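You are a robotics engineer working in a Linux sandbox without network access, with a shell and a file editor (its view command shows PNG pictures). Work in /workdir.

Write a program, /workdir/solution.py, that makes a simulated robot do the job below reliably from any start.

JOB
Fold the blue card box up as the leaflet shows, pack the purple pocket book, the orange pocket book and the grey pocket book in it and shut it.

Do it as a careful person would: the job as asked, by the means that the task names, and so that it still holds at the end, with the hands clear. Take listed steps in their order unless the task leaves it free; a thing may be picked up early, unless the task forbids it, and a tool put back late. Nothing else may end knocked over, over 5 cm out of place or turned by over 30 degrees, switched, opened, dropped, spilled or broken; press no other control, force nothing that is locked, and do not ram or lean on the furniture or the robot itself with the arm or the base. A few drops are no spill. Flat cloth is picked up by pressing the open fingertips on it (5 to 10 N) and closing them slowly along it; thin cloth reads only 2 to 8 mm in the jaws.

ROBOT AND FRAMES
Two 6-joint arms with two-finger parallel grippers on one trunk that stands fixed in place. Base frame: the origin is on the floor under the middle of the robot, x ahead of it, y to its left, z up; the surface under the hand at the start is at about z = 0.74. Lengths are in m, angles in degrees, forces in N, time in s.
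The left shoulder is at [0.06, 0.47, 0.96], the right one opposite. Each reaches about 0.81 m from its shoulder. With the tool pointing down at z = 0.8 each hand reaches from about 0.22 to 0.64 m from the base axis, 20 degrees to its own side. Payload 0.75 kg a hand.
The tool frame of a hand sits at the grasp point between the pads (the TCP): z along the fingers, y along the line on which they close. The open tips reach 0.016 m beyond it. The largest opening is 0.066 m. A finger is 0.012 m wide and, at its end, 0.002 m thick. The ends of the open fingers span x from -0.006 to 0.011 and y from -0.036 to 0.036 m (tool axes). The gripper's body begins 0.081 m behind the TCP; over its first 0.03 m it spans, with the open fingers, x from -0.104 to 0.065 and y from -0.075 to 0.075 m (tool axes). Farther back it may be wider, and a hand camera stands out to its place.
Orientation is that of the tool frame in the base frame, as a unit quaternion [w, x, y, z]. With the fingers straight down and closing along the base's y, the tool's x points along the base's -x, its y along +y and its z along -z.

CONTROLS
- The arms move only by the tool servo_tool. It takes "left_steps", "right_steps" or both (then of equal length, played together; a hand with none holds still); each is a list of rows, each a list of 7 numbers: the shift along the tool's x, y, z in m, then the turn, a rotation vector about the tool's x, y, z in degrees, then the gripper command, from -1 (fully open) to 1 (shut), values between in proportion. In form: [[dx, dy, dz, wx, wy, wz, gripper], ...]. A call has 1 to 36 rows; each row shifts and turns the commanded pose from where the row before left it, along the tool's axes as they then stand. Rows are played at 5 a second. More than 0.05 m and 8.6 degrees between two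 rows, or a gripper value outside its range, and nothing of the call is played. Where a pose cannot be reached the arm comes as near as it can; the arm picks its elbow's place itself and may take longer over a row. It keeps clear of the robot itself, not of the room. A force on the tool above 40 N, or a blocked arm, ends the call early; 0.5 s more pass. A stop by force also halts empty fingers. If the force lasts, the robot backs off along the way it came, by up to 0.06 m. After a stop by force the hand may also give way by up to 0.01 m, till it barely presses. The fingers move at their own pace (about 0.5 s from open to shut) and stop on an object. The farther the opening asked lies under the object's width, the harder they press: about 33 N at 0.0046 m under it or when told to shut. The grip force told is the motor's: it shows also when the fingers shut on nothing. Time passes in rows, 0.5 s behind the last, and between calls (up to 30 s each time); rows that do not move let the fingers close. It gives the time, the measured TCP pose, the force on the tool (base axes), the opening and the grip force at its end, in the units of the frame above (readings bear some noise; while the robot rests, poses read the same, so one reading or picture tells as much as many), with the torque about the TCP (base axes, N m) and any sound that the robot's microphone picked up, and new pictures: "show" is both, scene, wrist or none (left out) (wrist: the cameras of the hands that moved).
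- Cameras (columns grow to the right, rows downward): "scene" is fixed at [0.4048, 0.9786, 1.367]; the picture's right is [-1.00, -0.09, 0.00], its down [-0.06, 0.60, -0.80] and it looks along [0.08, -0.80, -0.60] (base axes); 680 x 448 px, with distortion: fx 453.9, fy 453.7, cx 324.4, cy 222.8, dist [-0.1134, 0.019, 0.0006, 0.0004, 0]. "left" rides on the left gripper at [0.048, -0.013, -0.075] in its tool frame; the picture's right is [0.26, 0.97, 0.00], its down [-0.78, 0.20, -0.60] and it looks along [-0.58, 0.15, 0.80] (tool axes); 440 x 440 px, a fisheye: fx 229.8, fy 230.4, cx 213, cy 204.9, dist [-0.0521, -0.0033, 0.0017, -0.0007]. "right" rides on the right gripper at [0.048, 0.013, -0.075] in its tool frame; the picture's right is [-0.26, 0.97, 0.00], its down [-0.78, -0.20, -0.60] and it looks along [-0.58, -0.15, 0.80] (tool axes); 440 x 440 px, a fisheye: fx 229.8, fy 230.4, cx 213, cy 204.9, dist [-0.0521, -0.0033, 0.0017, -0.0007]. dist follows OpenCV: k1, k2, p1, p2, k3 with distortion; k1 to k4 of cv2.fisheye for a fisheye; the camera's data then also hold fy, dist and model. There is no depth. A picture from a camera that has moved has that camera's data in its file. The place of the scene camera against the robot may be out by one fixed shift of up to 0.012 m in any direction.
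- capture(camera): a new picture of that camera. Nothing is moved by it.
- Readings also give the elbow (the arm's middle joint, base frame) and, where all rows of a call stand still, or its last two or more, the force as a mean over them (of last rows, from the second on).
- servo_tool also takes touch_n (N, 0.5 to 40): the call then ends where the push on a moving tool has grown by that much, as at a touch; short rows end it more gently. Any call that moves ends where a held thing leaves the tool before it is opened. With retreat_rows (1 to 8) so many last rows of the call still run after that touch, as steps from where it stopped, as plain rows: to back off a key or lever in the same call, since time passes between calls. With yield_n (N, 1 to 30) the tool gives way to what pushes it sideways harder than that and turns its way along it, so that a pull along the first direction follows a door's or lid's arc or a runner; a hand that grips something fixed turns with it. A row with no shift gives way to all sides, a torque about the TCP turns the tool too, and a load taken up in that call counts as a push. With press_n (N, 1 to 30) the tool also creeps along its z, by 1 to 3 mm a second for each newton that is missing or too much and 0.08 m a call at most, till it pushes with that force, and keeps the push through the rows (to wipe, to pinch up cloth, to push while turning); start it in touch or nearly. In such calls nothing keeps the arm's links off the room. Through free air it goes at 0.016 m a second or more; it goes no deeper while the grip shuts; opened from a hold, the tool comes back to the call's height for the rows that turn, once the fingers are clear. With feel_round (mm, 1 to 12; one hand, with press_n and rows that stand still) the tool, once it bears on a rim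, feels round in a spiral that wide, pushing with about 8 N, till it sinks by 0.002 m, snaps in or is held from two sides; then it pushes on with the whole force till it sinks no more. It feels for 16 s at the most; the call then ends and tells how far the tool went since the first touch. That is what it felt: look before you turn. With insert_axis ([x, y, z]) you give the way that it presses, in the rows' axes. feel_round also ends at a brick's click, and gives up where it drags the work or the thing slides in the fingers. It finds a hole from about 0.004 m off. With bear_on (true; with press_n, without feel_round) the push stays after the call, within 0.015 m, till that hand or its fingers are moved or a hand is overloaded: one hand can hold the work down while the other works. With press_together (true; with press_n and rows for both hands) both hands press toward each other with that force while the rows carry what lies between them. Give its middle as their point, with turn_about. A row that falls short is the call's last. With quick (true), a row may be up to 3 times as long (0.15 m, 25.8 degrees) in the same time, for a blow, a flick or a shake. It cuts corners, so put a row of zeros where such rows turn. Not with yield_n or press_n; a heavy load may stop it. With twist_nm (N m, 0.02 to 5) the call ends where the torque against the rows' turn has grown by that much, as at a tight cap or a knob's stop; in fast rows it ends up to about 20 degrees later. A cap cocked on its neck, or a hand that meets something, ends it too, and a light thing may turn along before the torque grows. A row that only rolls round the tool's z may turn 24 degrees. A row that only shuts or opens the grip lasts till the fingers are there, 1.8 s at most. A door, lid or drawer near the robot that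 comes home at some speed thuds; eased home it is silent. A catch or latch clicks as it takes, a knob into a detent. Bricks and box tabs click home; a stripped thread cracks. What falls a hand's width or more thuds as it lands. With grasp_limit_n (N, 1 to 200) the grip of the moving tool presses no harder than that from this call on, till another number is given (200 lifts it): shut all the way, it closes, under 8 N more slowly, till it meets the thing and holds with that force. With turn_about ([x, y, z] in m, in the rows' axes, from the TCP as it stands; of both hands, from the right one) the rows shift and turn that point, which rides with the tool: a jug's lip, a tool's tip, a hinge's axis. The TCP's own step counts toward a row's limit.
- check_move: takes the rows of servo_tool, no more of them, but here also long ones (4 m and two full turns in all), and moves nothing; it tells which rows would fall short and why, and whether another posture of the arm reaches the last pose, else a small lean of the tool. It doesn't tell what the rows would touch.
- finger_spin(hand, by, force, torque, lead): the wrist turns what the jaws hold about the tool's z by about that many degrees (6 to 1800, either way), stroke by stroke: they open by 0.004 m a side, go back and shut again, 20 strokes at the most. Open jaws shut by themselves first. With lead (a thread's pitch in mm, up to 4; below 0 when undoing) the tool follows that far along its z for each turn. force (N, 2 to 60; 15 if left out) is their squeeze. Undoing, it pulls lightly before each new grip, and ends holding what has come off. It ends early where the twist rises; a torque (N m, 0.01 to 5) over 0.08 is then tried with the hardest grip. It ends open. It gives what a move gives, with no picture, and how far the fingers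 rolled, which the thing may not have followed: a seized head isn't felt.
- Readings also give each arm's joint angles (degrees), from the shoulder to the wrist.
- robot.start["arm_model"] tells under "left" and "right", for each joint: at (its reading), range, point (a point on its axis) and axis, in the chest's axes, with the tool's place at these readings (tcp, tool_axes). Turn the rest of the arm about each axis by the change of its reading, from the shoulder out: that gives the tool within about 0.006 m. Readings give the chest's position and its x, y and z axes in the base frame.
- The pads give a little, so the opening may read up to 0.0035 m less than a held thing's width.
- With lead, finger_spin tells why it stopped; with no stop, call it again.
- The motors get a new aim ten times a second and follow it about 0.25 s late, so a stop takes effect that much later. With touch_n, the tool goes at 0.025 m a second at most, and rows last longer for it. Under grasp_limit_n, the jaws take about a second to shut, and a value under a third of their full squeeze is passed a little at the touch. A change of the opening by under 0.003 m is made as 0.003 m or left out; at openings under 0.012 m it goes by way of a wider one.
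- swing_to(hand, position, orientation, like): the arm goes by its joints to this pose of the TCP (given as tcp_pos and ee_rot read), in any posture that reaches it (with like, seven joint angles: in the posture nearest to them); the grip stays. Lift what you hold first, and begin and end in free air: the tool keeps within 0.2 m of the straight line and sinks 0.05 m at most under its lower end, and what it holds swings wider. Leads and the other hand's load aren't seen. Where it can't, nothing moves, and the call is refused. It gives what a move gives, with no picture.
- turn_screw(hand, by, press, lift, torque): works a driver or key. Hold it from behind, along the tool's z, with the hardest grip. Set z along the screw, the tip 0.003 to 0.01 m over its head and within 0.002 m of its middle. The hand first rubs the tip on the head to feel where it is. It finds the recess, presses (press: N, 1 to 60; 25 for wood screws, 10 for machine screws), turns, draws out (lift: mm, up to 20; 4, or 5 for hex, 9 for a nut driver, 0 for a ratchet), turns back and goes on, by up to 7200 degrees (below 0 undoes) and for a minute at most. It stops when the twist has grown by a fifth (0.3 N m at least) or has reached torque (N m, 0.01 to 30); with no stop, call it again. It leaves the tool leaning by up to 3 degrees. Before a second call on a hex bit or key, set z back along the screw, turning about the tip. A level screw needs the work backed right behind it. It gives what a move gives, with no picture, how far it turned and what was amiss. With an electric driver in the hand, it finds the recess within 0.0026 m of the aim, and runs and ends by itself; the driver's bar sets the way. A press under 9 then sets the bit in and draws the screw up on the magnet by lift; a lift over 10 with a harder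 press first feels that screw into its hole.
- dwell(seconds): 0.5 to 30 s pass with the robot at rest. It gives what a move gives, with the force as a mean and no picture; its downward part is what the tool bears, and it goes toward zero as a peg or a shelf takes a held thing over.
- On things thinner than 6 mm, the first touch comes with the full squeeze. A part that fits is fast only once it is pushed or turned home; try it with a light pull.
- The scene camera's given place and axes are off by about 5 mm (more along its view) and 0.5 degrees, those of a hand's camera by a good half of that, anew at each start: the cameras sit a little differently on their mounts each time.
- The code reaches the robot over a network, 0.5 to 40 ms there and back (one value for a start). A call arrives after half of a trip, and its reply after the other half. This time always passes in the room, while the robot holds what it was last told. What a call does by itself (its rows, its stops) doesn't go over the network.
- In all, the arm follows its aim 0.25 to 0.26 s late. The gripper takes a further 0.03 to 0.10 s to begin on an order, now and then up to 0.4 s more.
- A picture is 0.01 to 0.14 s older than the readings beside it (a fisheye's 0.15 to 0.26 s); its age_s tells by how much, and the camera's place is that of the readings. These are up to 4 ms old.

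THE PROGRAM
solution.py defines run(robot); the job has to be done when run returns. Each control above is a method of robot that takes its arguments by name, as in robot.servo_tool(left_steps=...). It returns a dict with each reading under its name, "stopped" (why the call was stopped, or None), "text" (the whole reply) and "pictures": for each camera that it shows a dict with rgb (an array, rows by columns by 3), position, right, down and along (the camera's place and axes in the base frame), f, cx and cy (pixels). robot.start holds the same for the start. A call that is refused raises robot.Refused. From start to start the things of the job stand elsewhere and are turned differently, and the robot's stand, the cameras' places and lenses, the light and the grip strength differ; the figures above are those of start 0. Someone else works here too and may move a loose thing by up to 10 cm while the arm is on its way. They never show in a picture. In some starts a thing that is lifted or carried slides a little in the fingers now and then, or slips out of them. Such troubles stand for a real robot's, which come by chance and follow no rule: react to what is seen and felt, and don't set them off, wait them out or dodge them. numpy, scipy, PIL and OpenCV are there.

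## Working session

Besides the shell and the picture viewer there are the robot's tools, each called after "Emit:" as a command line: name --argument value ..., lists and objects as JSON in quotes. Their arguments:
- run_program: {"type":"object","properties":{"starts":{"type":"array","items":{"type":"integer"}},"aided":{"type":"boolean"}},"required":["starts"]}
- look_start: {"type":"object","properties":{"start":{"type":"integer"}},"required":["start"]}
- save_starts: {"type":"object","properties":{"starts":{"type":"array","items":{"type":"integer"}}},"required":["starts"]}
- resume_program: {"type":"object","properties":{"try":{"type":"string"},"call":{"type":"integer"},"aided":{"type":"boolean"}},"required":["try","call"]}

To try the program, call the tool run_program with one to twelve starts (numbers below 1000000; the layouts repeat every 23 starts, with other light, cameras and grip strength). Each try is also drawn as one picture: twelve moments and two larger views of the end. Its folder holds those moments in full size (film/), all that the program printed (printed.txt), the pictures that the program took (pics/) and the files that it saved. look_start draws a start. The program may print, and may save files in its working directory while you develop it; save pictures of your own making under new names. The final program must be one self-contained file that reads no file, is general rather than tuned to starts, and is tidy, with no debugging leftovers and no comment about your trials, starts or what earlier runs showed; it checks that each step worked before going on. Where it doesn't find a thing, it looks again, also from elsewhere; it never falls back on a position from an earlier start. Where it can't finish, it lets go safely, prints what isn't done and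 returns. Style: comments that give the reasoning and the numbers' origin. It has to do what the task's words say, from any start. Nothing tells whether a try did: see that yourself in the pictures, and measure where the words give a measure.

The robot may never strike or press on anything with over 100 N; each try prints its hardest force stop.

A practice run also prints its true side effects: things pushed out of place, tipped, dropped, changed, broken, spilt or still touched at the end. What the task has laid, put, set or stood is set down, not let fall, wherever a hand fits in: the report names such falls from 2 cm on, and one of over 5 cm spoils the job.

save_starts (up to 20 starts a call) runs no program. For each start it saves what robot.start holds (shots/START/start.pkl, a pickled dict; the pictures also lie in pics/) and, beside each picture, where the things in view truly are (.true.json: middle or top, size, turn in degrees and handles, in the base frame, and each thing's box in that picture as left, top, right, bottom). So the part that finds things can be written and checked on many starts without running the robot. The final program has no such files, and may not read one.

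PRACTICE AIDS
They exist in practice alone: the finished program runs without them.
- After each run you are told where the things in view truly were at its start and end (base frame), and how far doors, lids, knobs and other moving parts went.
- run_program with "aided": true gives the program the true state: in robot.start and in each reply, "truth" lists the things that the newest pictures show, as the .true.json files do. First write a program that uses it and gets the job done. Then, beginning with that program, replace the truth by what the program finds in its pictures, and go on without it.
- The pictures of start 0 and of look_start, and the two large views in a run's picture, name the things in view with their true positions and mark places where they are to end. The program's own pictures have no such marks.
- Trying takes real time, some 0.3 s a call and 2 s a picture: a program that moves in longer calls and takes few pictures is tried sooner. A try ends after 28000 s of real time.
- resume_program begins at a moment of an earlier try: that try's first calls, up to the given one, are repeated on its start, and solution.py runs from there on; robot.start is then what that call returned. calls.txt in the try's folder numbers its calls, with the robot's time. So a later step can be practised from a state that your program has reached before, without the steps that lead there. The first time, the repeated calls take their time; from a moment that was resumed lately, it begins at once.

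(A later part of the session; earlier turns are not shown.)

View /workdir/v/a.png

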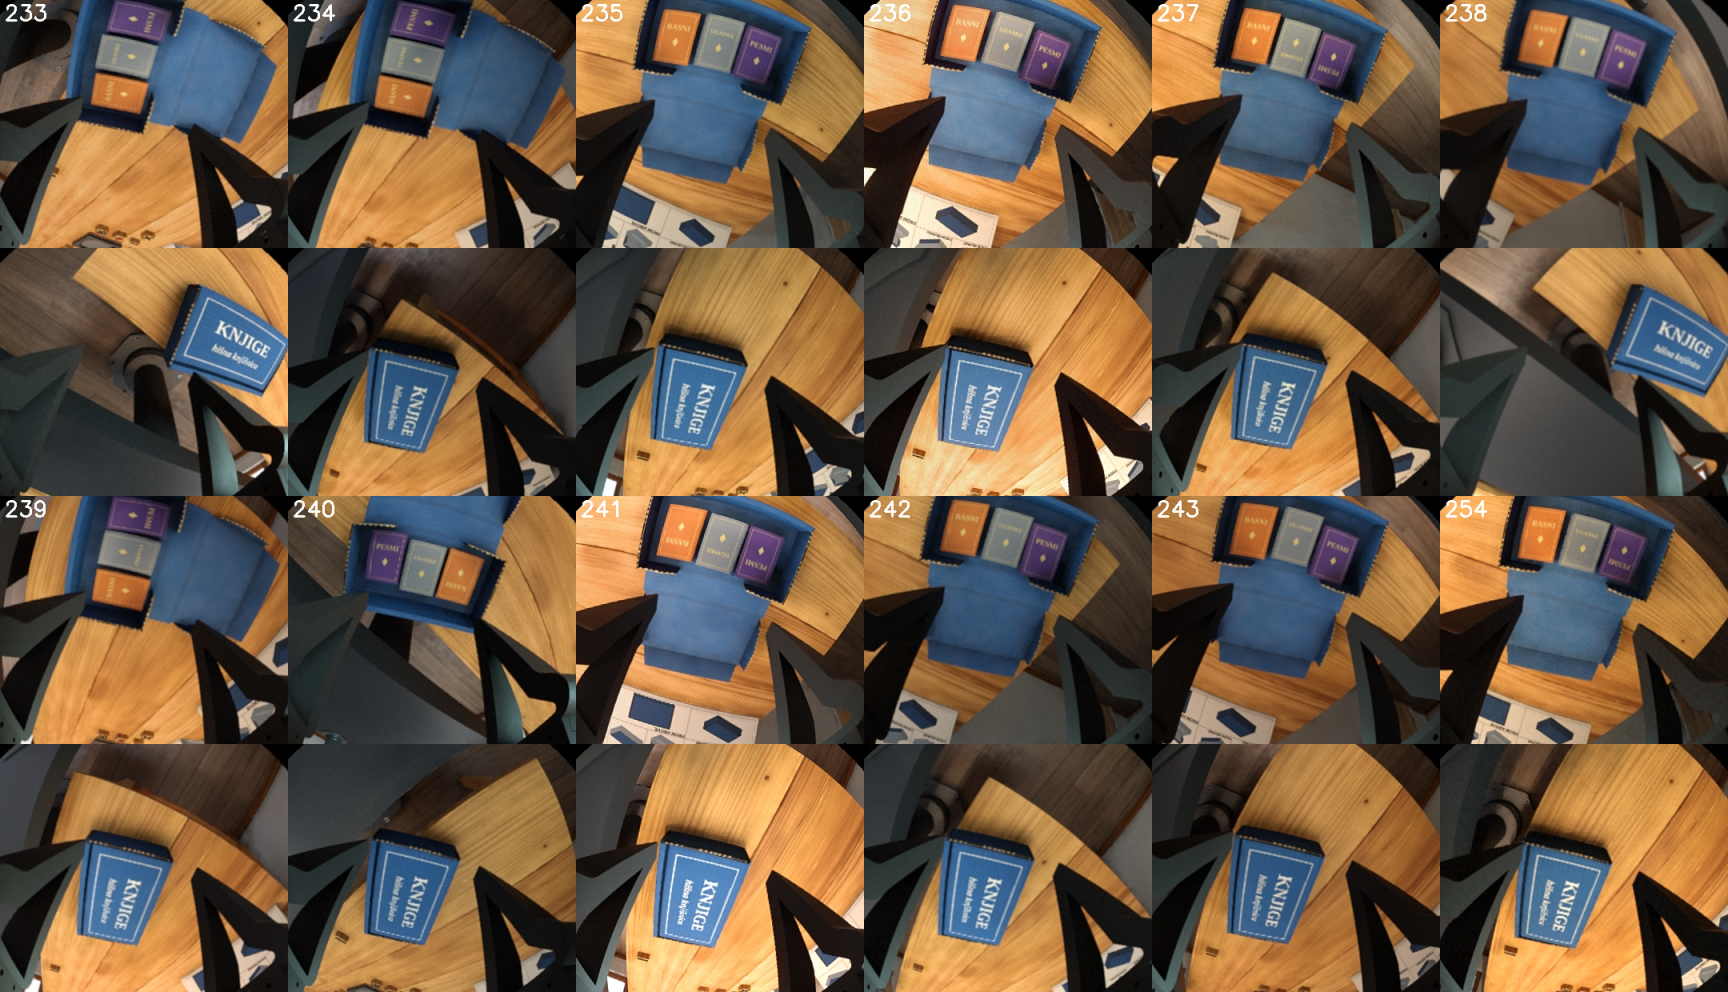

